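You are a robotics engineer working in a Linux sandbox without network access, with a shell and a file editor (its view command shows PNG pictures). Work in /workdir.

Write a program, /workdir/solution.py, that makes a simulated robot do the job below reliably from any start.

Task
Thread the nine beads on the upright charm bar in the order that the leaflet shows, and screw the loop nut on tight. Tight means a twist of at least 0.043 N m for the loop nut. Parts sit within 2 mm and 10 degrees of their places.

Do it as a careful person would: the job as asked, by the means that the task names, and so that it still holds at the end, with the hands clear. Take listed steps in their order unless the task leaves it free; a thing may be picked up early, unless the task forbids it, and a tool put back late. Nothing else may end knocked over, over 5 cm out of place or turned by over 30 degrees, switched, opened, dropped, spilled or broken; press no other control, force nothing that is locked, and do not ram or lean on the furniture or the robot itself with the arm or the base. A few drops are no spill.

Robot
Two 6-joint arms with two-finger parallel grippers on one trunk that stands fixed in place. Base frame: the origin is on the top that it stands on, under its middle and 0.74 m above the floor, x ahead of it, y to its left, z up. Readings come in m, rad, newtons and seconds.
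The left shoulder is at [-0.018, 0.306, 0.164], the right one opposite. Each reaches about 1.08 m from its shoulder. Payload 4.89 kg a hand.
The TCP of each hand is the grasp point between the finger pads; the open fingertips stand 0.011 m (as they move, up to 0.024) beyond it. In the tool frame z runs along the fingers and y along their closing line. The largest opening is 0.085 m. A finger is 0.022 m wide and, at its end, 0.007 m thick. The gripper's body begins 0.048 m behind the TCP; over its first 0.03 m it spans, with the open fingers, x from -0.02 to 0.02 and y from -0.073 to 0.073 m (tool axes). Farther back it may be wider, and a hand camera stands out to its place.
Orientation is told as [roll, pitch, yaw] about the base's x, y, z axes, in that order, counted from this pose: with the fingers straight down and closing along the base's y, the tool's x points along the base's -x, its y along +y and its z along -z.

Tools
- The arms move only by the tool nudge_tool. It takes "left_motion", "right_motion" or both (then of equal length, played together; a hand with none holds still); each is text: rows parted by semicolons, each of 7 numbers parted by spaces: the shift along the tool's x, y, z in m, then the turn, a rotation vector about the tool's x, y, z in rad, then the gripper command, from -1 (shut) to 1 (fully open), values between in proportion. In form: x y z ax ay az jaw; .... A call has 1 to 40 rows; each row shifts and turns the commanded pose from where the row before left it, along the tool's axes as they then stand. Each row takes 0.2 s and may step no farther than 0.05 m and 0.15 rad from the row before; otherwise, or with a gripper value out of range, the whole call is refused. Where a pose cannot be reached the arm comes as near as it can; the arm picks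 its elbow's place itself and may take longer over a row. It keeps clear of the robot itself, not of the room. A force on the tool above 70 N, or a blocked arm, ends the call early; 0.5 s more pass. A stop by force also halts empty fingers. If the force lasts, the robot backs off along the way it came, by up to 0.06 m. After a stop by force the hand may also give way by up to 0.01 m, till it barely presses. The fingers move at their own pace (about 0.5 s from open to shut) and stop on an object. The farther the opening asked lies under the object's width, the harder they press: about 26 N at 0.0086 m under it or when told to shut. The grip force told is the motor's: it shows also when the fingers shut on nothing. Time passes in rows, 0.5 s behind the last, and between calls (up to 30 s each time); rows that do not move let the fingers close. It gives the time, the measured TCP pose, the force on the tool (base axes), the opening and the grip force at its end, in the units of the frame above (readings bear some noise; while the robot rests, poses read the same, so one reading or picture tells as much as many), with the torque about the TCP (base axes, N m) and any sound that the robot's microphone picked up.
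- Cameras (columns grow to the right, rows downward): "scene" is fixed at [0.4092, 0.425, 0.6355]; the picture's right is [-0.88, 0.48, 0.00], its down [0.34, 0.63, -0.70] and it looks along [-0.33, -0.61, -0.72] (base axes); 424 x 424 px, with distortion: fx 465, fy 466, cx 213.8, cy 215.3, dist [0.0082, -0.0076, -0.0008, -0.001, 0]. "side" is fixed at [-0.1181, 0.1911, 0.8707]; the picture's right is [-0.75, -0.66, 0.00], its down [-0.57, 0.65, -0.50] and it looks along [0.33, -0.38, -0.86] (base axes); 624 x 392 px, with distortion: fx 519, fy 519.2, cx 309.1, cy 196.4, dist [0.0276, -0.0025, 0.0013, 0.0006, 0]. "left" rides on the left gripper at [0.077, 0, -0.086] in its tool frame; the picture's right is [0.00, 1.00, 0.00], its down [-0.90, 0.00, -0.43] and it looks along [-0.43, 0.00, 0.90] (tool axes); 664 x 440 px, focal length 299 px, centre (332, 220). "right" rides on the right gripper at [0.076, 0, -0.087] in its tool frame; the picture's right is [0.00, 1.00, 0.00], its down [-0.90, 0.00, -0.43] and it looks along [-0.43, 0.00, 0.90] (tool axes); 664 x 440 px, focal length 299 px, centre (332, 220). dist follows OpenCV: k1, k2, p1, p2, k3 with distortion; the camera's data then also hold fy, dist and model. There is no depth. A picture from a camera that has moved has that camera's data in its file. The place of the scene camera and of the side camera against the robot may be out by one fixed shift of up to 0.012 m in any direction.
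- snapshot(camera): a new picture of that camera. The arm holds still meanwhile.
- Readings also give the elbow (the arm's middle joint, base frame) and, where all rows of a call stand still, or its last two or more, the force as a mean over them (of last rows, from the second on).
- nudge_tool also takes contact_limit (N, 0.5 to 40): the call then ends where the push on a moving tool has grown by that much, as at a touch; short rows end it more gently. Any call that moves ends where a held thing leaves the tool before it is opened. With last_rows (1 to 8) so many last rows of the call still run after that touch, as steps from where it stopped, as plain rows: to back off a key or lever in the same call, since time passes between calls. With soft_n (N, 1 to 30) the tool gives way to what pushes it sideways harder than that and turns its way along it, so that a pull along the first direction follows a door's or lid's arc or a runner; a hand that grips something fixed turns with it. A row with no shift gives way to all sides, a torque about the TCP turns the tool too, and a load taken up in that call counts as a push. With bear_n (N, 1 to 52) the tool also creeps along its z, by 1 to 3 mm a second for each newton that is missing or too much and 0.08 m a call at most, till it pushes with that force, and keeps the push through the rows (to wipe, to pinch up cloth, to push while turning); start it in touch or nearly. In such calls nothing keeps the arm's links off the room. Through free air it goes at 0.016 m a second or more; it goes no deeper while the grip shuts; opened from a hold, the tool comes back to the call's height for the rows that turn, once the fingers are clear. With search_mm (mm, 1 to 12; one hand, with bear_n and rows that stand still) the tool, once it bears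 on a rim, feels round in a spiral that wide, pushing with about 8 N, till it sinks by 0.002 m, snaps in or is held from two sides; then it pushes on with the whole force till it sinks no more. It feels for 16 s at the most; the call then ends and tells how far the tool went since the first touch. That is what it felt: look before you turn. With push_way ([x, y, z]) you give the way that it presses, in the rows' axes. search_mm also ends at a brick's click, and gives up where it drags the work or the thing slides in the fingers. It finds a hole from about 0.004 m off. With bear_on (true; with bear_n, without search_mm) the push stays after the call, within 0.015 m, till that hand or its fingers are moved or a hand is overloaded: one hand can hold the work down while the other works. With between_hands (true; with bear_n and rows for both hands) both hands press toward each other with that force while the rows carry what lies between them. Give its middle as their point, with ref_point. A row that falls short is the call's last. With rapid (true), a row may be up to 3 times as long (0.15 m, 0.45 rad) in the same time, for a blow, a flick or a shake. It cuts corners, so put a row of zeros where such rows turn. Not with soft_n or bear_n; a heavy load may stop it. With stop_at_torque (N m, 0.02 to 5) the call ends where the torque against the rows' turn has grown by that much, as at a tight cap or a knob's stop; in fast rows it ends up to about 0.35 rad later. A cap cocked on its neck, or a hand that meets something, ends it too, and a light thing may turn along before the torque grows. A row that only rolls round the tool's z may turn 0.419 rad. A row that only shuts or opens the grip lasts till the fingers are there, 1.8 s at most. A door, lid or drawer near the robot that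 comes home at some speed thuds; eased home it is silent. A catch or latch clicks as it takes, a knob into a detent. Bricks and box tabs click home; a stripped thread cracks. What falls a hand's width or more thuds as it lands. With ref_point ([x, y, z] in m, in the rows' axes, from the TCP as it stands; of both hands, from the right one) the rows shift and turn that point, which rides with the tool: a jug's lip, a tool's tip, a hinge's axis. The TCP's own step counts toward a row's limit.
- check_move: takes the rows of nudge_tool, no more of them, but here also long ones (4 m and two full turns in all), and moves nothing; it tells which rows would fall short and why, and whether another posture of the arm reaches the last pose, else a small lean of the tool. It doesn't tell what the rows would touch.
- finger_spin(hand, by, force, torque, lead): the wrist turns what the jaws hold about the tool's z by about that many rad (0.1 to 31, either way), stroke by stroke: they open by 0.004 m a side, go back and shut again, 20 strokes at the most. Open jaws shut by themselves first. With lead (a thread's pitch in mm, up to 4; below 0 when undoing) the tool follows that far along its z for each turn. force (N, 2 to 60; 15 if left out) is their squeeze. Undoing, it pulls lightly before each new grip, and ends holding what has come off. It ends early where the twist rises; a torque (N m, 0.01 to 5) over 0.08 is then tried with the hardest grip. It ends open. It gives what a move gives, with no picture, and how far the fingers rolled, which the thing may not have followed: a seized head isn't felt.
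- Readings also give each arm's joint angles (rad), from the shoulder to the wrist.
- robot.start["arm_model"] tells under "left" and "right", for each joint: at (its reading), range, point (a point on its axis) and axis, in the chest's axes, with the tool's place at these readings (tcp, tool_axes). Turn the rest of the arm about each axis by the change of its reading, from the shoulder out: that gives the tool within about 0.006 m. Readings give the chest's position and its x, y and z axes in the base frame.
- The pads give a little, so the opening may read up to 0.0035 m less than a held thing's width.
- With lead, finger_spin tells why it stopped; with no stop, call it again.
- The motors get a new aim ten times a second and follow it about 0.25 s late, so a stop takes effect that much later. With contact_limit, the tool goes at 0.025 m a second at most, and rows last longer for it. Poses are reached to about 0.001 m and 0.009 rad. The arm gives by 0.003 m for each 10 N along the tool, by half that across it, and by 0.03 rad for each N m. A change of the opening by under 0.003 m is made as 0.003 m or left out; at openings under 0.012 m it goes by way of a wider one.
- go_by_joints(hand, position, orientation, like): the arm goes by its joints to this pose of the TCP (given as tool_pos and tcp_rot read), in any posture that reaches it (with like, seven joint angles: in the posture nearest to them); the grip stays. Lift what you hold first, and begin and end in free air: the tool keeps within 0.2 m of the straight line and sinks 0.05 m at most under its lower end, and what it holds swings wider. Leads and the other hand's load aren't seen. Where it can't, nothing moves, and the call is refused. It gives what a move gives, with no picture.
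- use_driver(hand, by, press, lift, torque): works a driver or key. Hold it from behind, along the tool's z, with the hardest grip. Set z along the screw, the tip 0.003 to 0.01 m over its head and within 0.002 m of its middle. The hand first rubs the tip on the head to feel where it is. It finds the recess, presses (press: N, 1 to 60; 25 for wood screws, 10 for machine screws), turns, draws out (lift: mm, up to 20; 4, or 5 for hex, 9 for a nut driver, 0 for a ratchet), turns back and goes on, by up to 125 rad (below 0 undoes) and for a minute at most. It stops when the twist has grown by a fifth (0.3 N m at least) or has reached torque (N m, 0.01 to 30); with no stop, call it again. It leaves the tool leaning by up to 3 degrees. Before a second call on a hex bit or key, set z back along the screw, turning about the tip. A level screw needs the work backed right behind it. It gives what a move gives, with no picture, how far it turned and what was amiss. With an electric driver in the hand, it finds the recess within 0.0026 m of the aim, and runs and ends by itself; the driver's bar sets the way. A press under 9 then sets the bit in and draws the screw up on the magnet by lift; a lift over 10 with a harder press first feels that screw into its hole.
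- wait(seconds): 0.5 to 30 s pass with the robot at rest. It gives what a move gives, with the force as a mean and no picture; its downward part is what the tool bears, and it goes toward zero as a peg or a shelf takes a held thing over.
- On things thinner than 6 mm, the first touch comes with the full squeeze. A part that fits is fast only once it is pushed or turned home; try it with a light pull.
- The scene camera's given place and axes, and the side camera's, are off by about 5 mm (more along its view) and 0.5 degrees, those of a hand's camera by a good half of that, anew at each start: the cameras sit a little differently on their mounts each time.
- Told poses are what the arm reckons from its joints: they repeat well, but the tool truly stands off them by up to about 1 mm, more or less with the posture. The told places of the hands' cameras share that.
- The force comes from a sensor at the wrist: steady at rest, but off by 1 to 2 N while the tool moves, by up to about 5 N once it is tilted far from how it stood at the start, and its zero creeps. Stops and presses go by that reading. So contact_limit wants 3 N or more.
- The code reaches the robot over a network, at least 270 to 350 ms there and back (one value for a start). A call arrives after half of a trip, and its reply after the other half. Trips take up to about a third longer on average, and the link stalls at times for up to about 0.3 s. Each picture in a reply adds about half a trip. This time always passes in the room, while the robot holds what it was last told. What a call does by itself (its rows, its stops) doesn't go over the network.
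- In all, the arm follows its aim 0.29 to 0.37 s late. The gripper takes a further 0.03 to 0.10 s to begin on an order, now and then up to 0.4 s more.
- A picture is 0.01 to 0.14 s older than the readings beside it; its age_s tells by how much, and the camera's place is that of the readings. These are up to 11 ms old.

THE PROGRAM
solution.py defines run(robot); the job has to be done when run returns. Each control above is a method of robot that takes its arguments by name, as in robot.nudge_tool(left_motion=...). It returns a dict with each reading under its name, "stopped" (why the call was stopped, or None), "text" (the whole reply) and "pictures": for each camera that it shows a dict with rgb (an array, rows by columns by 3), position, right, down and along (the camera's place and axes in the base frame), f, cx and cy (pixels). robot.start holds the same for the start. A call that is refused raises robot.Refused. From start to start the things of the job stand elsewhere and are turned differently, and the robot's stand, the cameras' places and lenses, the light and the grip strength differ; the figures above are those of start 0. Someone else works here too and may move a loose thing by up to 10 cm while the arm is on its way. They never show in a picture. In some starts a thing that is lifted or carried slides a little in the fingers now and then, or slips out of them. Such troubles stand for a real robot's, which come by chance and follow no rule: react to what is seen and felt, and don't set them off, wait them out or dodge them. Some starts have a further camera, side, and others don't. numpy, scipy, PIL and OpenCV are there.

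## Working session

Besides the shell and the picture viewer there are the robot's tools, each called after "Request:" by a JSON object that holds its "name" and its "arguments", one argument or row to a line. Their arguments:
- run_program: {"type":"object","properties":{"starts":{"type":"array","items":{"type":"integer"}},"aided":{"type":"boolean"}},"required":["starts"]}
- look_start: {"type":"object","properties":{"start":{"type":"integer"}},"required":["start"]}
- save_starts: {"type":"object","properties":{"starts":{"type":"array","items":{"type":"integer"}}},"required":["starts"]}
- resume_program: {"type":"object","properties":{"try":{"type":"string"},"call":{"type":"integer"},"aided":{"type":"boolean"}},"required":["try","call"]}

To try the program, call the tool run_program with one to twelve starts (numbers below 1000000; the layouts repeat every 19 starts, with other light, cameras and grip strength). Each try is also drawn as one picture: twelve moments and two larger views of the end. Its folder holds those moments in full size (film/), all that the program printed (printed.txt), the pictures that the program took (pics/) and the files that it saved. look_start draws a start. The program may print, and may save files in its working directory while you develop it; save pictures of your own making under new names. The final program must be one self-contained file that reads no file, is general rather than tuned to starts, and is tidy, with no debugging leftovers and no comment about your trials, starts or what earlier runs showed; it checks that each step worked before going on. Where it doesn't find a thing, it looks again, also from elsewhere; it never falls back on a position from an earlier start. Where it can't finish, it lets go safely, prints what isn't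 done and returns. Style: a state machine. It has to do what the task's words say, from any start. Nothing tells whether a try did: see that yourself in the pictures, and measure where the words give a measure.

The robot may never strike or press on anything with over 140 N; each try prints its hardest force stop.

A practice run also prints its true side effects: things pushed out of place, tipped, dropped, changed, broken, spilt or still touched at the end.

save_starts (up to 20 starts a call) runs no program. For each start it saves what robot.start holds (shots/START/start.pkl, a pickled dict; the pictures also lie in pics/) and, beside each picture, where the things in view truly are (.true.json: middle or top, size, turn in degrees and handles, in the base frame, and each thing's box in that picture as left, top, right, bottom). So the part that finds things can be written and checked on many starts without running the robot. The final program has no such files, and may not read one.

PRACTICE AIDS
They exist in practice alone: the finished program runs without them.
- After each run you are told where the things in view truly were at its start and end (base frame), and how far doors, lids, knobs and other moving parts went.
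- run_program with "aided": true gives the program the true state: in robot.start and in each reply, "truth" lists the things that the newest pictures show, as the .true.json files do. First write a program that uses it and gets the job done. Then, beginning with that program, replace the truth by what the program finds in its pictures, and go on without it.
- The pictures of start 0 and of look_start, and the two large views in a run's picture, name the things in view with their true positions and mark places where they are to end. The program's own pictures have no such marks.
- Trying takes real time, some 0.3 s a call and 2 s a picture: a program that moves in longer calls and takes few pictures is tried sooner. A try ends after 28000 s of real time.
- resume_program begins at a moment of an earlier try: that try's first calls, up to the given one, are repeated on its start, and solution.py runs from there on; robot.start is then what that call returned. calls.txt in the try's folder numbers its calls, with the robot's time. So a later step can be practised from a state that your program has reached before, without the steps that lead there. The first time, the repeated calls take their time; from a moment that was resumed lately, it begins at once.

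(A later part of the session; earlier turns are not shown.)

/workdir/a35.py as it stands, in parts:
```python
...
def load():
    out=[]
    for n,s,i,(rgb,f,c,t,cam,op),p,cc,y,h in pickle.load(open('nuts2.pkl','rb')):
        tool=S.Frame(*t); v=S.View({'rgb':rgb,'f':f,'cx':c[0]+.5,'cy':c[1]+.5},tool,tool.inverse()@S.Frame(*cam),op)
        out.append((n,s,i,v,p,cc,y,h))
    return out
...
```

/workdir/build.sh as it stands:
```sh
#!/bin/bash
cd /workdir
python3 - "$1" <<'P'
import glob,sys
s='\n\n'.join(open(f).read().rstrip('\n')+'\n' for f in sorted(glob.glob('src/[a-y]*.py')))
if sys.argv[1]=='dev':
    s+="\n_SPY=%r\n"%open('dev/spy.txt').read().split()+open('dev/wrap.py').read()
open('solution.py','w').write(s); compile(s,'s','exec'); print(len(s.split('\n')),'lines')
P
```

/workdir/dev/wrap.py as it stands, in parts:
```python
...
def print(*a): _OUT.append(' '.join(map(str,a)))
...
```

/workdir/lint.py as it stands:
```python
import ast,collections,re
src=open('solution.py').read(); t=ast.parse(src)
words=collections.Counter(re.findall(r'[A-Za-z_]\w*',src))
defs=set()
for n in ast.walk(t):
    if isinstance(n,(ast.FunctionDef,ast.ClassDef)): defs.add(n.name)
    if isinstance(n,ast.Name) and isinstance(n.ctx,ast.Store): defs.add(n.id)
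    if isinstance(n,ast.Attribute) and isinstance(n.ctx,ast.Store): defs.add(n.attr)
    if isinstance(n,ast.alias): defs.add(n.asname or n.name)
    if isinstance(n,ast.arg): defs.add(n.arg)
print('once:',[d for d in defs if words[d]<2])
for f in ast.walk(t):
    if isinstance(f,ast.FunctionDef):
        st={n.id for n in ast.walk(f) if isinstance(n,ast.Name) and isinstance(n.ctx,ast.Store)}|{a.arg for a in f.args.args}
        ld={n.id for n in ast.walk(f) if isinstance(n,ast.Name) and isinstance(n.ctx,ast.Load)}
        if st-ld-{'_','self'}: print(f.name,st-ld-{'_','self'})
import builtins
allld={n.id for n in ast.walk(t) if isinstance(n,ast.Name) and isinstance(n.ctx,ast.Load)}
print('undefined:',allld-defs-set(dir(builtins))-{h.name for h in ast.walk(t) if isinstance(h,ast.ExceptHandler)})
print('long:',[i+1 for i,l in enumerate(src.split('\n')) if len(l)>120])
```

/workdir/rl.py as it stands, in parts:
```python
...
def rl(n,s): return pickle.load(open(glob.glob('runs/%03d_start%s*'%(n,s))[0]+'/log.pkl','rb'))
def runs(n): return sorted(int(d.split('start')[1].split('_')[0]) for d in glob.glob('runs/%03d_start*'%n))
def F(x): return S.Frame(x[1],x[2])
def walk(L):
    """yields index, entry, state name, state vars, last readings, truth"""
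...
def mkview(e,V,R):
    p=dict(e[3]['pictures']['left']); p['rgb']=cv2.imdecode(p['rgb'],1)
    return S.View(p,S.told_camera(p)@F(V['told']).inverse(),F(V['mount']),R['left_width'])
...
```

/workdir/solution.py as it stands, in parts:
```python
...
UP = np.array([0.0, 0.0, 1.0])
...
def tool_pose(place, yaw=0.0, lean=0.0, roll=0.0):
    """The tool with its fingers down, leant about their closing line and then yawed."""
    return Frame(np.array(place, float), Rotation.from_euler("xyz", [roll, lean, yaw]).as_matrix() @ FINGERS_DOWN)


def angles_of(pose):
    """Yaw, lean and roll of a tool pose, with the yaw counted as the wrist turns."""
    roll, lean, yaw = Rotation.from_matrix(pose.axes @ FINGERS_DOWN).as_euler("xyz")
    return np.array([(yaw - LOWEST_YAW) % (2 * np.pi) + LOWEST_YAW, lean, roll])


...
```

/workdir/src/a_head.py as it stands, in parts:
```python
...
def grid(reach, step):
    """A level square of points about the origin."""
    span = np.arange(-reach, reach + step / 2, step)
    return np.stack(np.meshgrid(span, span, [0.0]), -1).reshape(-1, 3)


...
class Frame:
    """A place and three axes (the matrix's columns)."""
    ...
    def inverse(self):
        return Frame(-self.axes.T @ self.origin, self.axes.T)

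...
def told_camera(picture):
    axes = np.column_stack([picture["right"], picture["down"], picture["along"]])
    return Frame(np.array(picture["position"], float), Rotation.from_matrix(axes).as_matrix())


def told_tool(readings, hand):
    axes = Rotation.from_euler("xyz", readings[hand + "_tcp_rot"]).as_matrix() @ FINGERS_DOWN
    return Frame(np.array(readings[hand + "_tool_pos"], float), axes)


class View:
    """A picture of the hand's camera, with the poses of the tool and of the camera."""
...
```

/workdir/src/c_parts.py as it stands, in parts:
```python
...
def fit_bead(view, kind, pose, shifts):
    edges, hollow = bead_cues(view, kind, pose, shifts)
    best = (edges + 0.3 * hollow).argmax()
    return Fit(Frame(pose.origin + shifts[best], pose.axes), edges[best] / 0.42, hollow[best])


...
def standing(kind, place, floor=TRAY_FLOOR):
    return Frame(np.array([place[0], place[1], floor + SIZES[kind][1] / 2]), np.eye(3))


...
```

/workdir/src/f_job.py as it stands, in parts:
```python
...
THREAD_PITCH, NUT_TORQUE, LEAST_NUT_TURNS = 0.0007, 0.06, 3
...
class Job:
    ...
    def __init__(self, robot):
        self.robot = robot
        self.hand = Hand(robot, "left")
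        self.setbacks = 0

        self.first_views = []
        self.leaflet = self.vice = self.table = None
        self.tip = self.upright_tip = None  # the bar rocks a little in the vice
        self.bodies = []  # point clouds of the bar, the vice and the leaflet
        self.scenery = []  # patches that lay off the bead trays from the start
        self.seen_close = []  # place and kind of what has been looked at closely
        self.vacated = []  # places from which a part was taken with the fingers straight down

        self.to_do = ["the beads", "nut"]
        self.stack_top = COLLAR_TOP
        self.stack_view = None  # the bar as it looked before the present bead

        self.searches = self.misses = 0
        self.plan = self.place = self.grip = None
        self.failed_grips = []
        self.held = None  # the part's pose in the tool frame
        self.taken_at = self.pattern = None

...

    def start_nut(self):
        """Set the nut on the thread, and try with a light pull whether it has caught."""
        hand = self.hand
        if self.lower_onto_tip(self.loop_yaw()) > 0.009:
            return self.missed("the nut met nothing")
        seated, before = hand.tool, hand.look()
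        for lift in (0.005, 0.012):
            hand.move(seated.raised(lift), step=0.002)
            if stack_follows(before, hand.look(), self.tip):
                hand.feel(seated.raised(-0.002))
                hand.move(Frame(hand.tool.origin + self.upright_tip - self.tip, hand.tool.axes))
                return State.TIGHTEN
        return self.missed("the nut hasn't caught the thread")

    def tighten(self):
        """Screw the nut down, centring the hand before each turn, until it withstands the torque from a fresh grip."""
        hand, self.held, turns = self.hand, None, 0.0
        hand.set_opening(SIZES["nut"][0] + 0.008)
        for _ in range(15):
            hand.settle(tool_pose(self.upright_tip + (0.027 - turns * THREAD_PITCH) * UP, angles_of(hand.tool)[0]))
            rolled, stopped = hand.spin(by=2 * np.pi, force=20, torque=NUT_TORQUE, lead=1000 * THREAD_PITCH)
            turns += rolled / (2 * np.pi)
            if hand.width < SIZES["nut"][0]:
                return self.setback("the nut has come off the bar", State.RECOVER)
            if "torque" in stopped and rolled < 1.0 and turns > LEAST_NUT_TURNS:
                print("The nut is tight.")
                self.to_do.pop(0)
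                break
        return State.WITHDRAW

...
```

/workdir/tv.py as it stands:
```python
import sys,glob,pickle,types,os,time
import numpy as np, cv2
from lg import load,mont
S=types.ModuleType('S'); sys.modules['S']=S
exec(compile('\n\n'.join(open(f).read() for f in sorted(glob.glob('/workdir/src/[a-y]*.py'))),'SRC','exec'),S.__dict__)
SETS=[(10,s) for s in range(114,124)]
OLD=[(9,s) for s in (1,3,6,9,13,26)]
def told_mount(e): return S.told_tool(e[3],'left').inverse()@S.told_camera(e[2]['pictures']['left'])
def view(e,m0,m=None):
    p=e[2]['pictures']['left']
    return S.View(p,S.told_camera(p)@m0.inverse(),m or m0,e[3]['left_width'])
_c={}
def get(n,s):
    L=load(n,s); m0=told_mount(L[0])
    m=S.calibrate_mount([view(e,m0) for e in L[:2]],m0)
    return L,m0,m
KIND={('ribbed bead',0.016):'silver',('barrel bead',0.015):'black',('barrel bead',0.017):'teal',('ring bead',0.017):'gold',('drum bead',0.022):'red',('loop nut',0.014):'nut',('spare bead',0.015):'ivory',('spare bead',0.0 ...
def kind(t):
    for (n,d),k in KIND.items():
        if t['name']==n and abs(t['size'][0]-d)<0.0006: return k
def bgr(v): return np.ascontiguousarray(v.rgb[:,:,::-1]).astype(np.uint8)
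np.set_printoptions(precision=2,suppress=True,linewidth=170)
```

```bash
cd /workdir; cat > a40.py <<'P'
from rl import *
import collections
held=[]; deep=collections.defaultdict(list); tips=collections.defaultdict(list); tilt=collections.defaultdict(list); force=collections.defaultdict(list)
for n in (14,15,19):
  for s in runs(n):
    L=rl(n,s); b0=None
    for i,e,st,V,R,T in walk(L):
        b=[t for t in T or [] if t['name']=='charm bar']
        if b and b0 is None: b0=np.array(b[0]['centre'])
        k=10-len(V.get('to_do') or [])
        if e[0]=='call' and e[1]=='snapshot' and st=='aim':
            tool=S.told_tool(R,'left'); ex=(tool@F(V['held'])).origin
            t=[t for t in T if kind(t) and np.linalg.norm(np.array(t['centre'])-ex)<0.01]
            if t: held.append(np.array(t[0]['centre'])-ex)
            if b: tilt[k].append(b[0]['tilt'])
        if e[0]=='state' and st in('thread_bead','start_nut'): tips[k].append((V['tip']-b0)[:2])
        if e[0]=='call' and e[1]=='snapshot' and st=='check_bead':
            t=[t for t in T if kind(t) and abs(t['centre'][2]-0.075)<0.003]
            if t: deep[k].append((np.array(t[0]['centre'])-b0)[:2])
        if e[0]=='call' and st=='thread_bead' and e[2].get('contact_limit')==4.0: force[k].append(e[3]['left_wrist_force'][:2])
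print('held truth - told',np.mean(held,0)*1000,np.std(held,0)*1000)
for k in range(10): print(k,'tip',np.mean(tips[k],0).round(4)*1000,'bead1',np.mean(deep[k],0).round(4)*1000 if deep[k] else '','tilt',np.mean(tilt[k]).round(1),'F',np.mean(force[k],0).round(1) if force[k] else '')
P
python3 a40.py
```

```text
held truth - told [ 0.8517 -0.0371 -0.417 ] [0.6963 0.3788 0.5406]
0 tip [-0.6 -1. ] bead1 [-0.2  0.5] tilt 1.0 F [ 0.1 -0.1]
1 tip [-0.6 -2.2] bead1 [0.  0.3] tilt 1.9 F [-0.1  0.9]
2 tip [-0.5 -3.6] bead1 [0.  0.2] tilt 2.9 F [0.1 1.8]
3 tip [-0.6 -3.7] bead1 [-0.   0.1] tilt 3.0 F [-0.2  1.8]
4 tip [-0.6 -3.7] bead1 [0.  0.1] tilt 3.0 F [-0.1  1.6]
5 tip [-0.3 -3.7] bead1 [0.  0.1] tilt 3.0 F [-0.2  0.8]
6 tip [-0.4 -3.8] bead1 [0.  0.1] tilt 3.0 F [-0.   0.5]
7 tip [-0.5 -3.9] bead1 [0.  0.1] tilt 3.0 F [0.1 0.4]
8 tip [-0.4 -3.8] bead1 [0.  0.1] tilt 3.0 F [-0.1  0. ]
9 tip [-0.2 -3.8] bead1  tilt 3.0 F 
```

```bash
cd /workdir; cat > a41.py <<'P'
from rl import *
for n,s in ((19,399),(19,413),(19,410),(15,300),(15,302),(20,321)):
    L=rl(n,s); out=[]; last=None
    for i,e,st,V,R,T in walk(L):
        b=[t for t in T or [] if t['name']=='charm bar']
        if b and e[0]=='call' and R and (b[0]['tilt'],)!=last:
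            last=(b[0]['tilt'],); out.append('%ds %s:%d'%(R['clock'],st,last[0]))
    print(s,out)
vs=[]
for n in (14,15,19):
  for s in runs(n):
    L=rl(n,s); b0=None
    for i,e,st,V,R,T in walk(L):
        b=[t for t in T or [] if t['name']=='charm bar']
        if b and b0 is None: b0=np.array(b[0]['centre'])
        if e[0]=='state' and st=='survey': vs.append(np.r_[(V['vice'][1]-b0)[:2],(V['tip']-b0)[:2]]*1000); break
print(np.mean(vs,0),np.std(vs,0))
P
python3 a41.py
```

```text
399 ['5s park:1', '60s thread_bead:2', '99s thread_bead:3', '169s thread_bead:4', '170s thread_bead:3', '205s thread_bead:4', '206s thread_bead:3', '413s start_nut:2', '419s start_nut:1', '421s tighten:2', '471s tighten:1']
413 ['13s park:1', '109s thread_bead:2', '145s thread_bead:3', '391s start_nut:2', '423s tighten:1', '539s tighten:2', '575s tighten:1']
410 ['7s park:1', '79s thread_bead:3', '81s thread_bead:2', '116s thread_bead:3', '410s start_nut:2', '416s start_nut:1', '417s tighten:2', '472s tighten:1', '529s tighten:2', '558s tighten:1']
300 ['12s park:1', '71s thread_bead:2', '107s thread_bead:3', '225s thread_bead:4', '227s thread_bead:3', '395s start_nut:2', '482s tighten:1']
302 ['11s park:1', '64s thread_bead:2', '100s thread_bead:3', '212s thread_bead:4', '214s thread_bead:3', '362s thread_bead:2', '364s thread_bead:3', '365s thread_bead:2', '367s thread_bead:3', '398s start_nut:2', '404s start_nut:1', '405s tighten:2', '435s tighten:1', '606s tighten:2']
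321 ['8s park:1', '78s thread_bead:2', '233s thread_bead:3']
[ 0.4427  1.8147 -0.6684 -1.0273] [2.109  0.7587 0.4686 0.2887]
```

```bash
cd /workdir; python3 - <<'P'
p='src/f_job.py'
s=open(p).read()
old='''    def start_nut(self):'''
new='''    def righted_tip(self):
        """Where the hand takes the tip to stand the bar up again: a little past its first place, as the pads give."""
        return self.first_tip + 0.4 * (self.first_tip - self.tip)

    def start_nut(self):'''
s=s.replace(old,new)
s=s.replace("hand.tool.origin + self.upright_tip - self.tip","hand.tool.origin + self.righted_tip() - self.tip")
s=s.replace("tool_pose(self.upright_tip + (0.027 - turns * THREAD_PITCH) * UP, angles_of(hand.tool)[0]))",
            "tool_pose(self.righted_tip() + (0.027 - turns * THREAD_PITCH) * UP, angles_of(hand.tool)[0]))")
s=s.replace("upright_tip","first_tip")
open(p,'w').write(s)
P
./build.sh final; python3 lint.py | tail -2; grep -n "first_tip\|righted_tip" solution.py
```

```text
1114 lines
undefined: set()
long: []
744:        self.tip = self.first_tip = None  # the bar rocks a little in the vice
849:        self.first_tip, self.stack_view, self.setbacks = self.tip, view, 0
1057:    def righted_tip(self):
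1059:        return self.first_tip + 0.4 * (self.first_tip - self.tip)
1071:                hand.move(Frame(hand.tool.origin + self.righted_tip() - self.tip, hand.tool.axes))
1080:            hand.settle(tool_pose(self.righted_tip() + (0.027 - turns * THREAD_PITCH) * UP, angles_of(hand.tool)[0]))
```

Request:
{"name": "run_program", "arguments": {
  "starts": [520,521,522,523,524,525,526,527,528,532]
}}

```text
start 520: the program ran to its end; ended at 636 s after 282 calls; force stops 0; side effects: none; picture: runs/023_start520/film.png
truly, at the start (base frame, m): ribbed bead middle [0.305, 0.118, 0.008], turned -79.0 degrees; barrel bead middle [0.248, -0.207, 0.011], turned -79.0 degrees; ring bead middle [0.363, 0.08, 0.008], turned -79.0 degrees; barrel bead middle [0.288, -0.15, 0.01], turned -79.0 degrees; drum bead middle [0.255, 0.109, 0.012], turned -79.0 degrees; barrel bead middle [0.264, 0.062, 0.01], turned -79.0 degrees; ring bead middle [0.297, -0.197, 0.008], turned -79.0 degrees; barrel bead middle [0.337, -0.141, 0.011], turned -79.0 degrees; ribbed bead middle [0.347, -0.188, 0.008], turned -79.0 degrees; loop nut middle [0.239, -0.16, 0.017], turned -54.0 degrees; charm leaflet middle [0.545, -0.111, 0.133], turned -93.0 degrees; spare bead middle [0.354, 0.128, 0.011], turned -79.0 degrees; collar leaflet middle [0.509, 0.445, 0.133], turned -90.0 degrees; square stone middle [0.325, 0.235, 0.01], turned -117.0 degrees; spare bead middle [0.313, 0.071, 0.01], turned -79.0 degrees; spare stone middle [0.328, 0.286, 0.01], turned -70.0 degrees
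truly, at the end (base frame, m): ribbed bead middle [0.259, -0.041, 0.075], turned -95.0 degrees; barrel bead middle [0.26, -0.042, 0.154], turned -108.0 degrees; ring bead middle [0.259, -0.042, 0.143], turned -78.0 degrees; barrel bead middle [0.26, -0.042, 0.106], turned -84.0 degrees; drum bead middle [0.26, -0.042, 0.119], turned -108.0 degrees; barrel bead middle [0.26, -0.042, 0.133], turned -124.0 degrees; ring bead middle [0.259, -0.041, 0.096], turned -78.0 degrees; barrel bead middle [0.26, -0.041, 0.085], turned -84.0 degrees; ribbed bead middle [0.26, -0.042, 0.164], turned -75.0 degrees; loop nut middle [0.26, -0.042, 0.183], turned -89.0 degrees; charm bar middle [0.26, -0.041, 0.094], turned -91.0 degrees; spare bead middle [0.313, 0.071, 0.01], turned -79.0 degrees; bead tray middle [0.293, -0.174, 0.005], turned -79.0 degrees; bead tray middle [0.309, 0.095, 0.005], turned -79.0 degrees; spare bead middle [0.354, 0.128, 0.011], turned -79.0 degrees; charm leaflet middle [0.545, -0.111, 0.133], turned -93.0 degrees
The leaflet shows: silver, black, gold, teal, red, teal, gold, black, silver
Setback: that is nut, not silver.
Setback: that is ivory, not silver.
The silver bead is on the bar.
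The black bead is on the bar.
The gold bead is on the bar.
The teal bead is on the bar.
The red bead is on the bar.
The teal bead is on the bar.
The gold bead is on the bar.
Setback: the black part isn't between the fingers.
Setback: the black part isn't between the fingers.
Setback: the black part isn't between the fingers.
The black bead is on the bar.
The silver bead is on the bar.
The nut is tight.
Done.

start 521: the program ran to its end; ended at 579 s after 257 calls; force stops 0; side effects: none; picture: runs/023_start521/film.png
truly, at the start (base frame, m): ribbed bead middle [0.279, 0.067, 0.008], turned -71.0 degrees; barrel bead middle [0.168, -0.262, 0.011], turned -81.0 degrees; ring bead middle [0.342, 0.038, 0.008], turned -71.0 degrees; barrel bead middle [0.209, -0.206, 0.01], turned -81.0 degrees; drum bead middle [0.232, 0.05, 0.012], turned -71.0 degrees; barrel bead middle [0.247, 0.005, 0.01], turned -71.0 degrees; ring bead middle [0.217, -0.254, 0.008], turned -81.0 degrees; barrel bead middle [0.259, -0.198, 0.011], turned -81.0 degrees; ribbed bead middle [0.266, -0.246, 0.008], turned -81.0 degrees; loop nut middle [0.16, -0.214, 0.017], turned -56.0 degrees; charm leaflet middle [0.566, -0.065, 0.133], turned -84.0 degrees; square stone middle [0.375, 0.185, 0.01], turned -117.0 degrees; spare stone middle [0.378, 0.236, 0.01], turned -70.0 degrees; spare bead middle [0.326, 0.083, 0.011], turned -71.0 degrees; collar leaflet middle [0.559, 0.395, 0.133], turned -90.0 degrees; drop stone middle [0.326, 0.186, 0.01], turned -66.0 degrees
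truly, at the end (base frame, m): ribbed bead middle [0.31, -0.092, 0.075], turned -75.0 degrees; barrel bead middle [0.31, -0.094, 0.154], turned -78.0 degrees; ring bead middle [0.31, -0.094, 0.143], turned -71.0 degrees; barrel bead middle [0.31, -0.093, 0.106], turned -84.0 degrees; drum bead middle [0.31, -0.093, 0.119], turned -75.0 degrees; barrel bead middle [0.31, -0.094, 0.133], turned -71.0 degrees; ring bead middle [0.31, -0.092, 0.096], turned -33.0 degrees; barrel bead middle [0.31, -0.092, 0.085], turned -122.0 degrees; ribbed bead middle [0.31, -0.095, 0.164], turned -65.0 degrees; loop nut middle [0.31, -0.095, 0.183], turned -89.0 degrees; charm bar middle [0.31, -0.092, 0.094], turned -88.0 degrees; spare bead middle [0.294, 0.022, 0.01], turned -71.0 degrees; bead tray middle [0.287, 0.044, 0.005], turned -71.0 degrees; charm leaflet middle [0.566, -0.065, 0.133], turned -84.0 degrees; spare bead middle [0.326, 0.083, 0.011], turned -71.0 degrees; bead tray middle [0.213, -0.23, 0.005], turned -81.0 degrees
The leaflet shows: silver, black, gold, teal, red, teal, gold, black, silver
Setback: that is ivory, not silver.
The silver bead is on the bar.
The black bead is on the bar.
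The gold bead is on the bar.
The teal bead is on the bar.
The red bead is on the bar.
The teal bead is on the bar.
The gold bead is on the bar.
The black bead is on the bar.
Setback: that is nut, not silver.
The silver bead is on the bar.
The nut is tight.
Done.

start 522: the program ran to its end; ended at 568 s after 254 calls; force stops 0; side effects: none; picture: runs/023_start522/film.png
truly, at the start (base frame, m): ribbed bead middle [0.27, 0.12, 0.008], turned -79.0 degrees; barrel bead middle [0.236, -0.22, 0.011], turned -99.0 degrees; ring bead middle [0.329, 0.082, 0.008], turned -79.0 degrees; barrel bead middle [0.293, -0.18, 0.01], turned -99.0 degrees; drum bead middle [0.221, 0.11, 0.012], turned -79.0 degrees; barrel bead middle [0.231, 0.063, 0.01], turned -79.0 degrees; ring bead middle [0.286, -0.227, 0.008], turned -99.0 degrees; barrel bead middle [0.342, -0.188, 0.011], turned -99.0 degrees; ribbed bead middle [0.335, -0.235, 0.008], turned -99.0 degrees; loop nut middle [0.244, -0.172, 0.017], turned -74.0 degrees; charm leaflet middle [0.553, -0.064, 0.133], turned -84.0 degrees; collar leaflet middle [0.509, 0.445, 0.133], turned -90.0 degrees; square stone middle [0.325, 0.235, 0.01], turned -117.0 degrees; spare bead middle [0.319, 0.129, 0.011], turned -79.0 degrees; spare stone middle [0.328, 0.286, 0.01], turned -70.0 degrees
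truly, at the end (base frame, m): ribbed bead middle [0.26, -0.041, 0.075], turned -107.0 degrees; barrel bead middle [0.259, -0.042, 0.154], turned -23.0 degrees; ring bead middle [0.26, -0.041, 0.143], turned -77.0 degrees; barrel bead middle [0.26, -0.042, 0.106], turned -97.0 degrees; drum bead middle [0.26, -0.042, 0.119], turned -77.0 degrees; barrel bead middle [0.26, -0.041, 0.133], turned -62.0 degrees; ring bead middle [0.26, -0.041, 0.096], turned -153.0 degrees; barrel bead middle [0.26, -0.041, 0.085], turned -75.0 degrees; ribbed bead middle [0.26, -0.041, 0.164], turned -67.0 degrees; loop nut middle [0.26, -0.042, 0.183], turned -90.0 degrees; charm bar middle [0.26, -0.041, 0.094], turned -88.0 degrees; spare bead middle [0.28, 0.072, 0.01], turned -79.0 degrees; bead tray middle [0.275, 0.096, 0.005], turned -79.0 degrees; bead tray middle [0.289, -0.204, 0.005], turned -99.0 degrees; spare bead middle [0.319, 0.129, 0.011], turned -79.0 degrees; charm leaflet middle [0.553, -0.064, 0.133], turned -84.0 degrees
The leaflet shows: silver, black, gold, teal, red, teal, gold, black, silver
Setback: that is ivory, not silver.
The silver bead is on the bar.
The black bead is on the bar.
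The gold bead is on the bar.
The teal bead is on the bar.
The red bead is on the bar.
The teal bead is on the bar.
The gold bead is on the bar.
The black bead is on the bar.
Setback: that is nut, not silver.
The silver bead is on the bar.
The nut is tight.
Done.

start 523: the program ran to its end; ended at 540 s after 253 calls; force stops 0; side effects: none; picture: runs/023_start523/film.png
truly, at the start (base frame, m): ribbed bead middle [0.332, 0.075, 0.008], turned -82.0 degrees; barrel bead middle [0.224, -0.296, 0.011], turned -87.0 degrees; ring bead middle [0.388, 0.035, 0.008], turned -82.0 degrees; barrel bead middle [0.271, -0.245, 0.01], turned -87.0 degrees; drum bead middle [0.282, 0.068, 0.012], turned -82.0 degrees; barrel bead middle [0.289, 0.021, 0.01], turned -82.0 degrees; ring bead middle [0.274, -0.293, 0.008], turned -87.0 degrees; barrel bead middle [0.321, -0.242, 0.011], turned -87.0 degrees; ribbed bead middle [0.324, -0.29, 0.008], turned -87.0 degrees; loop nut middle [0.221, -0.248, 0.017], turned -62.0 degrees; charm leaflet middle [0.567, -0.135, 0.133], turned -85.0 degrees; spare bead middle [0.381, 0.083, 0.011], turned -82.0 degrees; square stone middle [0.375, 0.185, 0.01], turned -117.0 degrees; spare bead middle [0.338, 0.028, 0.01], turned -82.0 degrees; spare stone middle [0.378, 0.236, 0.01], turned -70.0 degrees; bead tray middle [0.335, 0.052, 0.005], turned -82.0 degrees
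truly, at the end (base frame, m): ribbed bead middle [0.31, -0.091, 0.075], turned -107.0 degrees; barrel bead middle [0.31, -0.091, 0.154], turned -132.0 degrees; ring bead middle [0.31, -0.091, 0.143], turned -97.0 degrees; barrel bead middle [0.31, -0.091, 0.106], turned -95.0 degrees; drum bead middle [0.31, -0.091, 0.12], turned -83.0 degrees; barrel bead middle [0.31, -0.091, 0.133], turned -82.0 degrees; ring bead middle [0.309, -0.091, 0.096], turned -104.0 degrees; barrel bead middle [0.31, -0.091, 0.085], turned -34.0 degrees; ribbed bead middle [0.31, -0.091, 0.164], turned -57.0 degrees; loop nut middle [0.31, -0.092, 0.183], turned -89.0 degrees; charm bar middle [0.31, -0.091, 0.094], turned -88.0 degrees; spare bead middle [0.339, 0.028, 0.01], turned -82.0 degrees; bead tray middle [0.335, 0.052, 0.005], turned -82.0 degrees; charm leaflet middle [0.567, -0.135, 0.133], turned -85.0 degrees; spare bead middle [0.381, 0.082, 0.011], turned -82.0 degrees; bead tray middle [0.272, -0.269, 0.005], turned -87.0 degrees
The leaflet shows: silver, black, gold, teal, red, teal, gold, black, silver
Setback: that is nut, not silver.
The silver bead is on the bar.
The black bead is on the bar.
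The gold bead is on the bar.
The teal bead is on the bar.
The red bead is on the bar.
The teal bead is on the bar.
The gold bead is on the bar.
The black bead is on the bar.
The silver bead is on the bar.
The nut is tight.
Done.

start 524: the program ran to its end; ended at 602 s after 264 calls; force stops 0; side effects: none; picture: runs/023_start524/film.png
truly, at the start (base frame, m): ribbed bead middle [0.287, 0.054, 0.008], turned -100.0 degrees; barrel bead middle [0.175, -0.258, 0.011], turned -112.0 degrees; ring bead middle [0.328, -0.003, 0.008], turned -100.0 degrees; barrel bead middle [0.24, -0.232, 0.01], turned -112.0 degrees; drum bead middle [0.238, 0.062, 0.012], turned -100.0 degrees; barrel bead middle [0.229, 0.015, 0.01], turned -100.0 degrees; ring bead middle [0.222, -0.276, 0.008], turned -112.0 degrees; barrel bead middle [0.286, -0.25, 0.011], turned -112.0 degrees; ribbed bead middle [0.268, -0.295, 0.008], turned -112.0 degrees; loop nut middle [0.193, -0.213, 0.017], turned -87.0 degrees; charm leaflet middle [0.533, -0.141, 0.133], turned -82.0 degrees; spare bead middle [0.336, 0.045, 0.011], turned -100.0 degrees; collar leaflet middle [0.509, 0.395, 0.133], turned -90.0 degrees; square stone middle [0.325, 0.185, 0.01], turned -117.0 degrees; spare stone middle [0.328, 0.236, 0.01], turned -70.0 degrees; bead tray middle [0.283, 0.03, 0.005], turned -100.0 degrees
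truly, at the end (base frame, m): ribbed bead middle [0.26, -0.091, 0.075], turned -100.0 degrees; barrel bead middle [0.26, -0.093, 0.154], turned 163.0 degrees; ring bead middle [0.26, -0.092, 0.096], turned -100.0 degrees; barrel bead middle [0.26, -0.092, 0.106], turned -123.0 degrees; drum bead middle [0.26, -0.092, 0.119], turned -85.0 degrees; barrel bead middle [0.26, -0.092, 0.133], turned -85.0 degrees; ring bead middle [0.26, -0.093, 0.143], turned -55.0 degrees; barrel bead middle [0.26, -0.091, 0.085], turned -121.0 degrees; ribbed bead middle [0.26, -0.093, 0.164], turned -104.0 degrees; loop nut middle [0.26, -0.093, 0.183], turned -91.0 degrees; charm bar middle [0.26, -0.092, 0.094], turned -88.0 degrees; spare bead middle [0.278, 0.006, 0.01], turned -100.0 degrees; bead tray middle [0.283, 0.03, 0.005], turned -100.0 degrees; spare bead middle [0.336, 0.045, 0.011], turned -100.0 degrees; bead tray middle [0.231, -0.254, 0.005], turned -112.0 degrees; charm leaflet middle [0.533, -0.141, 0.133], turned -82.0 degrees
The leaflet shows: silver, black, gold, teal, red, teal, gold, black, silver
Setback: the silver part isn't where it was seen.
Setback: that is ivory, not silver.
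The silver bead is on the bar.
The black bead is on the bar.
The gold bead is on the bar.
The teal bead is on the bar.
The red bead is on the bar.
The teal bead is on the bar.
The gold bead is on the bar.
The black bead is on the bar.
Setback: that is nut, not silver.
The silver bead is on the bar.
Setback: the nut part isn't where it was seen.
The nut is tight.
Done.

start 525: the program ran to its end; ended at 594 s after 248 calls; force stops 0; side effects: none; picture: runs/023_start525/film.png
truly, at the start (base frame, m): ribbed bead middle [0.193, 0.111, 0.008], turned -86.0 degrees; barrel bead middle [0.189, -0.203, 0.011], turned -103.0 degrees; ring bead middle [0.247, 0.067, 0.008], turned -86.0 degrees; barrel bead middle [0.248, -0.168, 0.01], turned -103.0 degrees; drum bead middle [0.143, 0.107, 0.012], turned -86.0 degrees; barrel bead middle [0.147, 0.059, 0.01], turned -86.0 degrees; ring bead middle [0.238, -0.214, 0.008], turned -103.0 degrees; barrel bead middle [0.297, -0.178, 0.011], turned -103.0 degrees; ribbed bead middle [0.286, -0.225, 0.008], turned -103.0 degrees; loop nut middle [0.199, -0.157, 0.017], turned -78.0 degrees; charm leaflet middle [0.522, -0.063, 0.133], turned -79.0 degrees; collar leaflet middle [0.509, 0.445, 0.133], turned -90.0 degrees; square stone middle [0.325, 0.235, 0.01], turned -117.0 degrees; spare stone middle [0.328, 0.286, 0.01], turned -70.0 degrees; drop stone middle [0.276, 0.236, 0.01], turned -66.0 degrees; stone tray middle [0.275, 0.26, 0.005], turned -90.0 degrees
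truly, at the end (base frame, m): ribbed bead middle [0.259, -0.041, 0.075], turned -84.0 degrees; barrel bead middle [0.259, -0.043, 0.154], turned -96.0 degrees; ring bead middle [0.26, -0.042, 0.143], turned -23.0 degrees; barrel bead middle [0.259, -0.042, 0.106], turned -107.0 degrees; drum bead middle [0.26, -0.042, 0.119], turned -56.0 degrees; barrel bead middle [0.26, -0.042, 0.133], turned -100.0 degrees; ring bead middle [0.259, -0.042, 0.096], turned -88.0 degrees; barrel bead middle [0.26, -0.041, 0.085], turned -163.0 degrees; ribbed bead middle [0.259, -0.043, 0.164], turned -78.0 degrees; loop nut middle [0.26, -0.043, 0.183], turned -92.0 degrees; charm bar middle [0.26, -0.042, 0.094], turned -89.0 degrees; spare bead middle [0.197, 0.063, 0.01], turned -86.0 degrees; spare bead middle [0.243, 0.115, 0.011], turned -86.0 degrees; bead tray middle [0.195, 0.087, 0.005], turned -86.0 degrees; bead tray middle [0.243, -0.191, 0.005], turned -103.0 degrees; charm leaflet middle [0.522, -0.063, 0.133], turned -79.0 degrees
The leaflet shows: silver, black, gold, teal, red, teal, gold, black, silver
Setback: that is ivory, not silver.
Setback: that is nut, not silver.
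The silver bead is on the bar.
The black bead is on the bar.
The gold bead is on the bar.
The teal bead is on the bar.
The red bead is on the bar.
The teal bead is on the bar.
The gold bead is on the bar.
The black bead is on the bar.
The silver bead is on the bar.
The nut is tight.
Done.

start 526: the program ran to its end; ended at 577 s after 254 calls; force stops 0; side effects: none; picture: runs/023_start526/film.png
truly, at the start (base frame, m): ribbed bead middle [0.198, 0.027, 0.008], turned -95.0 degrees; barrel bead middle [0.218, -0.329, 0.011], turned -101.0 degrees; ring bead middle [0.244, -0.026, 0.008], turned -95.0 degrees; barrel bead middle [0.276, -0.292, 0.01], turned -101.0 degrees; drum bead middle [0.148, 0.031, 0.012], turned -95.0 degrees; barrel bead middle [0.144, -0.017, 0.01], turned -95.0 degrees; ring bead middle [0.267, -0.339, 0.008], turned -101.0 degrees; barrel bead middle [0.325, -0.301, 0.011], turned -101.0 degrees; ribbed bead middle [0.316, -0.348, 0.008], turned -101.0 degrees; loop nut middle [0.227, -0.282, 0.017], turned -76.0 degrees; charm leaflet middle [0.562, -0.246, 0.133], turned -101.0 degrees; charm bar middle [0.31, -0.142, 0.094], turned -90.0 degrees; square stone middle [0.375, 0.135, 0.01], turned -117.0 degrees; spare bead middle [0.248, 0.022, 0.011], turned -95.0 degrees; drop stone middle [0.326, 0.136, 0.01], turned -66.0 degrees; spare stone middle [0.378, 0.186, 0.01], turned -70.0 degrees
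truly, at the end (base frame, m): ribbed bead middle [0.31, -0.141, 0.075], turned -98.0 degrees; barrel bead middle [0.309, -0.143, 0.154], turned -175.0 degrees; ring bead middle [0.309, -0.141, 0.096], turned -99.0 degrees; barrel bead middle [0.309, -0.142, 0.133], turned -103.0 degrees; drum bead middle [0.309, -0.142, 0.119], turned -80.0 degrees; barrel bead middle [0.309, -0.142, 0.106], turned -96.0 degrees; ring bead middle [0.309, -0.143, 0.143], turned -146.0 degrees; barrel bead middle [0.309, -0.141, 0.085], turned -54.0 degrees; ribbed bead middle [0.309, -0.143, 0.164], turned -101.0 degrees; loop nut middle [0.31, -0.143, 0.183], turned -91.0 degrees; charm bar middle [0.31, -0.142, 0.094], turned -90.0 degrees; spare bead middle [0.194, -0.021, 0.01], turned -95.0 degrees; spare bead middle [0.248, 0.022, 0.011], turned -95.0 degrees; charm leaflet middle [0.562, -0.246, 0.133], turned -101.0 degrees; bead tray middle [0.271, -0.315, 0.005], turned -101.0 degrees; bead tray middle [0.196, 0.003, 0.005], turned -95.0 degrees
The leaflet shows: silver, black, gold, teal, red, teal, gold, black, silver
The silver bead is on the bar.
The black bead is on the bar.
The gold bead is on the bar.
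The teal bead is on the bar.
The red bead is on the bar.
The teal bead is on the bar.
The gold bead is on the bar.
The black bead is on the bar.
Setback: that is ivory, not silver.
Setback: that is nut, not silver.
The silver bead is on the bar.
The nut is tight.
Done.

start 527: the program ran to its end; ended at 601 s after 259 calls; force stops 0; side effects: none; picture: runs/023_start527/film.png
truly, at the start (base frame, m): ribbed bead middle [0.307, 0.11, 0.008], turned -78.0 degrees; barrel bead middle [0.146, -0.191, 0.011], turned -95.0 degrees; ring bead middle [0.366, 0.073, 0.008], turned -78.0 degrees; barrel bead middle [0.2, -0.148, 0.01], turned -95.0 degrees; drum bead middle [0.258, 0.099, 0.012], turned -78.0 degrees; barrel bead middle [0.268, 0.052, 0.01], turned -78.0 degrees; ring bead middle [0.196, -0.196, 0.008], turned -95.0 degrees; barrel bead middle [0.25, -0.153, 0.011], turned -95.0 degrees; ribbed bead middle [0.246, -0.2, 0.008], turned -95.0 degrees; loop nut middle [0.151, -0.143, 0.017], turned -70.0 degrees; charm leaflet middle [0.582, -0.121, 0.133], turned -99.0 degrees; spare bead middle [0.356, 0.12, 0.011], turned -78.0 degrees; square stone middle [0.375, 0.235, 0.01], turned -117.0 degrees; spare bead middle [0.317, 0.063, 0.01], turned -78.0 degrees; charm bar middle [0.31, -0.042, 0.094], turned -90.0 degrees; bead tray middle [0.312, 0.086, 0.005], turned -78.0 degrees
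truly, at the end (base frame, m): ribbed bead middle [0.31, -0.041, 0.075], turned -92.0 degrees; barrel bead middle [0.31, -0.043, 0.154], turned -90.0 degrees; ring bead middle [0.31, -0.043, 0.143], turned -73.0 degrees; barrel bead middle [0.31, -0.042, 0.106], turned -30.0 degrees; drum bead middle [0.31, -0.042, 0.119], turned -72.0 degrees; barrel bead middle [0.31, -0.043, 0.133], turned -73.0 degrees; ring bead middle [0.31, -0.042, 0.096], turned -93.0 degrees; barrel bead middle [0.31, -0.042, 0.085], turned -121.0 degrees; ribbed bead middle [0.31, -0.044, 0.164], turned -55.0 degrees; loop nut middle [0.31, -0.044, 0.183], turned -86.0 degrees; charm bar middle [0.31, -0.042, 0.094], turned -88.0 degrees; spare bead middle [0.317, 0.063, 0.01], turned -78.0 degrees; bead tray middle [0.312, 0.086, 0.005], turned -78.0 degrees; spare bead middle [0.356, 0.12, 0.011], turned -78.0 degrees; bead tray middle [0.198, -0.172, 0.005], turned -95.0 degrees; charm leaflet middle [0.582, -0.121, 0.133], turned -99.0 degrees
The leaflet shows: silver, black, gold, teal, red, teal, gold, black, silver
Setback: that is nut, not silver.
Setback: that is ivory, not silver.
The silver bead is on the bar.
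The black bead is on the bar.
The gold bead is on the bar.
The teal bead is on the bar.
The red bead is on the bar.
The teal bead is on the bar.
The gold bead is on the bar.
The black bead is on the bar.
The silver bead is on the bar.
The nut is tight.
Done.

start 528: the program ran to its end; ended at 622 s after 270 calls; force stops 0; side effects: none; picture: runs/023_start528/film.png
truly, at the start (base frame, m): ribbed bead middle [0.26, 0.12, 0.008], turned -96.0 degrees; barrel bead middle [0.168, -0.2, 0.011], turned -91.0 degrees; ring bead middle [0.305, 0.067, 0.008], turned -96.0 degrees; barrel bead middle [0.219, -0.153, 0.01], turned -91.0 degrees; drum bead middle [0.21, 0.125, 0.012], turned -96.0 degrees; barrel bead middle [0.205, 0.078, 0.01], turned -96.0 degrees; ring bead middle [0.218, -0.201, 0.008], turned -91.0 degrees; barrel bead middle [0.269, -0.154, 0.011], turned -91.0 degrees; ribbed bead middle [0.268, -0.202, 0.008], turned -91.0 degrees; loop nut middle [0.169, -0.152, 0.017], turned -66.0 degrees; collar leaflet middle [0.509, 0.445, 0.133], turned -90.0 degrees; square stone middle [0.325, 0.235, 0.01], turned -117.0 degrees; charm leaflet middle [0.547, -0.099, 0.133], turned -88.0 degrees; spare bead middle [0.31, 0.115, 0.011], turned -96.0 degrees; drop stone middle [0.276, 0.236, 0.01], turned -66.0 degrees; stone tray middle [0.275, 0.26, 0.005], turned -90.0 degrees
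truly, at the end (base frame, m): ribbed bead middle [0.26, -0.041, 0.075], turned -101.0 degrees; barrel bead middle [0.26, -0.042, 0.154], turned -142.0 degrees; ring bead middle [0.26, -0.041, 0.143], turned -95.0 degrees; barrel bead middle [0.26, -0.041, 0.106], turned -96.0 degrees; drum bead middle [0.26, -0.041, 0.12], turned -17.0 degrees; barrel bead middle [0.26, -0.041, 0.133], turned -78.0 degrees; ring bead middle [0.26, -0.041, 0.096], turned -90.0 degrees; barrel bead middle [0.26, -0.041, 0.085], turned -136.0 degrees; ribbed bead middle [0.26, -0.042, 0.164], turned -72.0 degrees; loop nut middle [0.26, -0.042, 0.183], turned -86.0 degrees; charm bar middle [0.26, -0.041, 0.094], turned -89.0 degrees; spare bead middle [0.255, 0.072, 0.01], turned -96.0 degrees; bead tray middle [0.257, 0.096, 0.005], turned -96.0 degrees; bead tray middle [0.218, -0.178, 0.005], turned -91.0 degrees; spare bead middle [0.31, 0.115, 0.011], turned -96.0 degrees; charm leaflet middle [0.547, -0.099, 0.133], turned -88.0 degrees
The leaflet shows: silver, black, gold, teal, red, teal, gold, black, silver
Setback: that is ivory, not silver.
The silver bead is on the bar.
The black bead is on the bar.
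The gold bead is on the bar.
The teal bead is on the bar.
The red bead is on the bar.
The teal bead is on the bar.
The gold bead is on the bar.
Setback: the black part has slid in the fingers.
The black bead is on the bar.
Setback: that is nut, not silver.
The silver bead is on the bar.
The nut is tight.
Done.

start 532: the program ran to its end; ended at 637 s after 280 calls; force stops 0; side effects: none; picture: runs/023_start532/film.png
truly, at the start (base frame, m): ribbed bead middle [0.235, 0.038, 0.008], turned -92.0 degrees; barrel bead middle [0.122, -0.305, 0.011], turned -89.0 degrees; ring bead middle [0.283, -0.012, 0.008], turned -92.0 degrees; barrel bead middle [0.171, -0.256, 0.01], turned -89.0 degrees; drum bead middle [0.185, 0.04, 0.012], turned -92.0 degrees; barrel bead middle [0.183, -0.008, 0.01], turned -92.0 degrees; ring bead middle [0.172, -0.304, 0.008], turned -89.0 degrees; barrel bead middle [0.221, -0.255, 0.011], turned -89.0 degrees; ribbed bead middle [0.222, -0.303, 0.008], turned -89.0 degrees; loop nut middle [0.121, -0.257, 0.017], turned -64.0 degrees; charm leaflet middle [0.488, -0.128, 0.133], turned -91.0 degrees; charm bar middle [0.26, -0.142, 0.094], turned -90.0 degrees; spare bead middle [0.285, 0.036, 0.011], turned -92.0 degrees; square stone middle [0.325, 0.135, 0.01], turned -117.0 degrees; spare stone middle [0.328, 0.186, 0.01], turned -70.0 degrees; drop stone middle [0.276, 0.136, 0.01], turned -66.0 degrees
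truly, at the end (base frame, m): ribbed bead middle [0.26, -0.141, 0.075], turned -89.0 degrees; barrel bead middle [0.26, -0.141, 0.085], turned 6.0 degrees; ring bead middle [0.26, -0.141, 0.096], turned -100.0 degrees; barrel bead middle [0.26, -0.142, 0.133], turned -87.0 degrees; drum bead middle [0.26, -0.142, 0.119], turned -60.0 degrees; barrel bead middle [0.26, -0.141, 0.106], turned -135.0 degrees; ring bead middle [0.26, -0.142, 0.143], turned -31.0 degrees; barrel bead middle [0.26, -0.142, 0.154], turned -67.0 degrees; ribbed bead middle [0.26, -0.142, 0.164], turned -61.0 degrees; loop nut middle [0.26, -0.143, 0.183], turned -88.0 degrees; charm bar middle [0.26, -0.142, 0.094], turned -88.0 degrees; charm leaflet middle [0.488, -0.128, 0.133], turned -91.0 degrees; spare bead middle [0.233, -0.01, 0.01], turned -92.0 degrees; bead tray middle [0.234, 0.014, 0.005], turned -92.0 degrees; bead tray middle [0.172, -0.28, 0.005], turned -89.0 degrees; spare bead middle [0.285, 0.036, 0.011], turned -92.0 degrees
The leaflet shows: silver, black, gold, teal, red, teal, gold, black, silver
The silver bead is on the bar.
The black bead is on the bar.
The gold bead is on the bar.
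The teal bead is on the bar.
The red bead is on the bar.
The teal bead is on the bar.
The gold bead is on the bar.
The black bead is on the bar.
Setback: that is ivory, not silver.
Setback: that is nut, not silver.
The silver bead is on the bar.
The nut is tight.
Done.
```

```bash
cd /workdir; cp solution.py final_v3.py; cat > a42.py <<'P'
import glob,json,cv2,numpy as np,sys
ims=[]
for d in sys.argv[1:]:
    fs=sorted(glob.glob('runs/%s/pics/*_left.json'%d)); low=[f for f in fs if json.load(open(f))['position'][2]<0.13]
    print(d,len(low),[f.split('/')[-1][:3] for f in low])
    for f in low:
        im=cv2.imread(f[:-4]+'png'); c=im[225:345,272:392].copy(); c=cv2.resize(c,(180,180),interpolation=cv2.INTER_CUBIC)
        if c[75:125,65:115].std(axis=2).mean()<9: 
            cv2.putText(c,d[-3:]+' '+f.split('/')[-1][:3],(4,14),0,0.45,(0,255,255)); ims.append(c)
while len(ims)%7: ims.append(ims[0]*0)
cv2.imwrite('view/a.png',np.vstack([np.hstack(ims[k:k+7]) for k in range(0,len(ims),7)]))
P
python3 a42.py 023_start520 022_start515 021_start502
```

```text
023_start520 13 ['045', '071', '096', '120', '145', '168', '192', '214', '228', '239', '250', '272', '294']
022_start515 11 ['047', '075', '088', '114', '138', '161', '186', '214', '244', '271', '292']
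021_start502 11 ['036', '065', '090', '116', '139', '161', '186', '211', '223', '256', '277']
```

View /workdir/view/a.png

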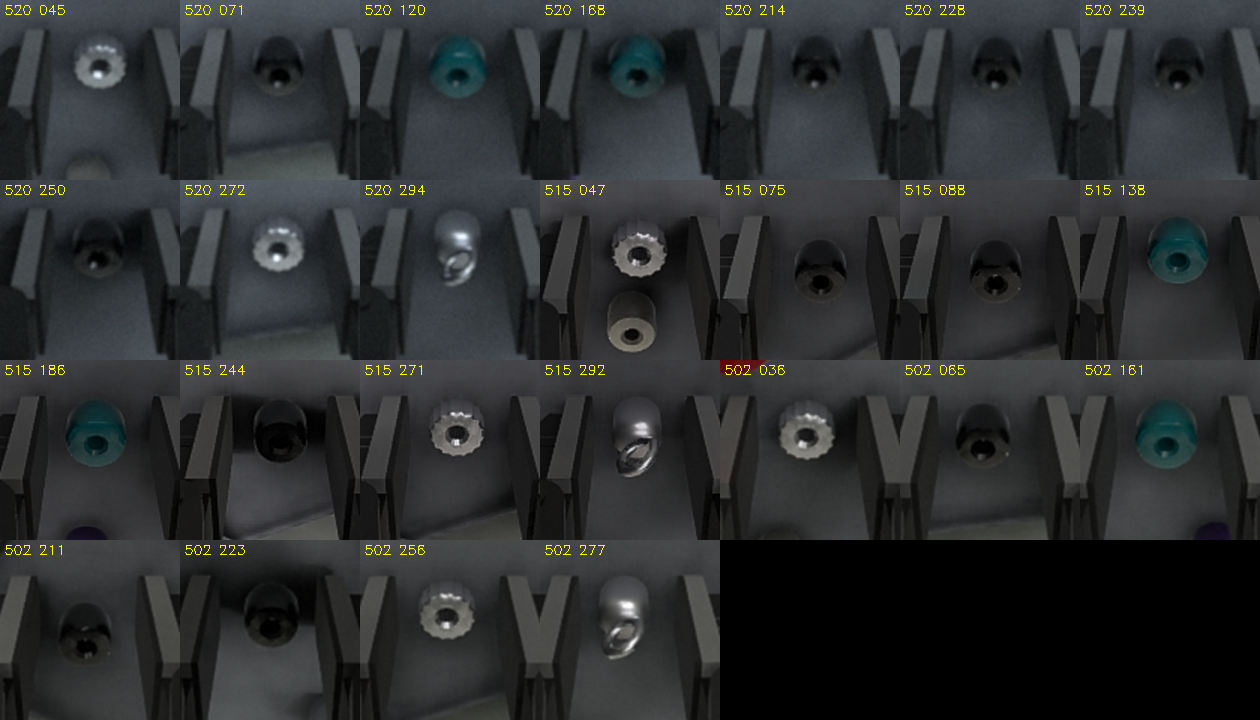

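```bash
cd /workdir; cat > a43.py <<'P'
from rl import *
import collections,json
pos=collections.defaultdict(list); neg=collections.defaultdict(list)
for n in (14,15,17,19,20):
  for s in runs(n):
    L=rl(n,s)
    for i,e,st,V,R,T in walk(L):
        if e[0]=='call' and e[1]=='snapshot': last=(e,V,R)
        if e[0]=='fn' and e[1]=='fit_bead' and st in('grasp','approach') and T:
            k=e[2][1]; o=e[3][1][1]
            t=[t for t in T if kind(t) and np.linalg.norm(np.array(t['centre'])-o)<0.008]
            if t and kind(t[0])==k and t[0]['tilt']%180<15:
                pos[st,k].append(e[3][2:4])
                if k=='black':
                    v=mkview(*last); p=o+0.018*v.tool.axes[:,0]
                    if not any(kind(u) and np.linalg.norm(np.array(u['centre'])-p)<0.015 for u in T):
                        f=S.fit_bead(v,k,S.Frame(p,np.eye(3)),S.grid(0.003,0.0004)); neg[st,'beside'].append((f.score,f.hollow))
            elif not t: neg[st,k].append(e[3][2:4])
for name,d in(('pos',pos),('neg',neg)):
    for k,v in sorted(d.items()): v=np.array(v); print(name,k,len(v),'score',np.percentile(v[:,0],[0,10,50,100]).round(2),'hollow',np.percentile(v[:,1],[0,10,50,100]).round(2))
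told=F(V['told'])
for d,ids in (('023_start520',(214,228,239,250)),('022_start515',(75,88,244)),('021_start502',(211,223))):
    fs=sorted(glob.glob('runs/%s/pics/*_left.json'%d)); out=[]
    for i in ids:
        j=[k for k,f in enumerate(fs) if '/%03d_'%i in f][0]
        def mk(f):
            p=json.load(open(f)); p['rgb']=cv2.imread(f[:-4]+'png')[:,:,::-1]
            return S.View(p,S.told_camera(p)@told.inverse(),told,0.028)
        v=mk(fs[j]); f=S.fit_bead(v,'black',S.standing('black',v.tool.origin),S.grid(0.012,0.0004))
        g=S.fit_bead(mk(fs[j-1]),'black',f.pose,S.grid(0.008,0.0004))
        out.append('%d grasp %.2f %.2f appr %.2f %.2f'%(i,f.score,f.hollow,g.score,g.hollow))
    print(d,out)
P
python3 a43.py
```

```text
pos ('approach', 'black') 70 score [1.17 1.24 1.39 1.85] hollow [0.59 0.75 0.88 1.32]
pos ('approach', 'gold') 65 score [1.53 1.59 1.71 1.89] hollow [0.63 0.82 1.03 1.31]
pos ('approach', 'ivory') 32 score [1.65 1.73 1.85 2.14] hollow [0.74 0.76 0.89 1.19]
pos ('approach', 'red') 57 score [1.22 1.28 1.43 1.81] hollow [0.8  0.9  1.03 1.23]
pos ('approach', 'silver') 66 score [1.69 1.76 1.95 2.27] hollow [0.79 0.89 1.06 1.29]
pos ('approach', 'teal') 69 score [1.05 1.11 1.17 1.46] hollow [0.77 0.82 0.96 1.11]
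pos ('grasp', 'black') 67 score [1.02 1.07 1.22 1.83] hollow [0.63 0.82 0.94 1.19]
pos ('grasp', 'gold') 65 score [1.61 1.7  1.84 2.16] hollow [0.58 0.76 0.88 1.1 ]
pos ('grasp', 'red') 32 score [1.15 1.22 1.28 1.49] hollow [0.8  0.84 0.96 1.15]
pos ('grasp', 'silver') 63 score [1.8  1.84 2.08 2.4 ] hollow [0.77 0.82 0.91 1.12]
pos ('grasp', 'teal') 65 score [1.07 1.12 1.2  1.89] hollow [0.48 0.77 0.85 1.12]
neg ('approach', 'beside') 69 score [0.61 0.63 0.67 1.01] hollow [-0.11 -0.03 -0.01  0.12]
neg ('approach', 'black') 3 score [1.39 1.4  1.44 1.46] hollow [-0.    0.07  0.34  0.4 ]
neg ('approach', 'silver') 56 score [0.74 1.25 1.35 1.47] hollow [-0.09 -0.    0.11  0.28]
neg ('approach', 'teal') 8 score [1.11 1.13 1.19 1.35] hollow [0.01 0.05 0.09 0.29]
neg ('grasp', 'beside') 66 score [0.61 0.63 0.72 0.99] hollow [-0.04 -0.02  0.02  0.23]
neg ('grasp', 'black') 1 score [0.76 0.76 0.76 0.76] hollow [0.95 0.95 0.95 0.95]
023_start520 ['214 grasp 0.85 0.92 appr 0.99 0.83', '228 grasp 0.85 0.86 appr 1.01 0.88', '239 grasp 0.79 0.97 appr 1.06 0.85', '250 grasp 1.09 0.83 appr 1.17 0.77']
022_start515 ['75 grasp 1.01 1.06 appr 1.76 0.75', '88 grasp 0.93 1.15 appr 1.58 0.79', '244 grasp 1.83 0.47 appr 1.82 0.76']
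021_start502 ['211 grasp 1.08 0.89 appr 1.81 0.66', '223 grasp 1.85 0.83 appr 1.66 1.15']
```

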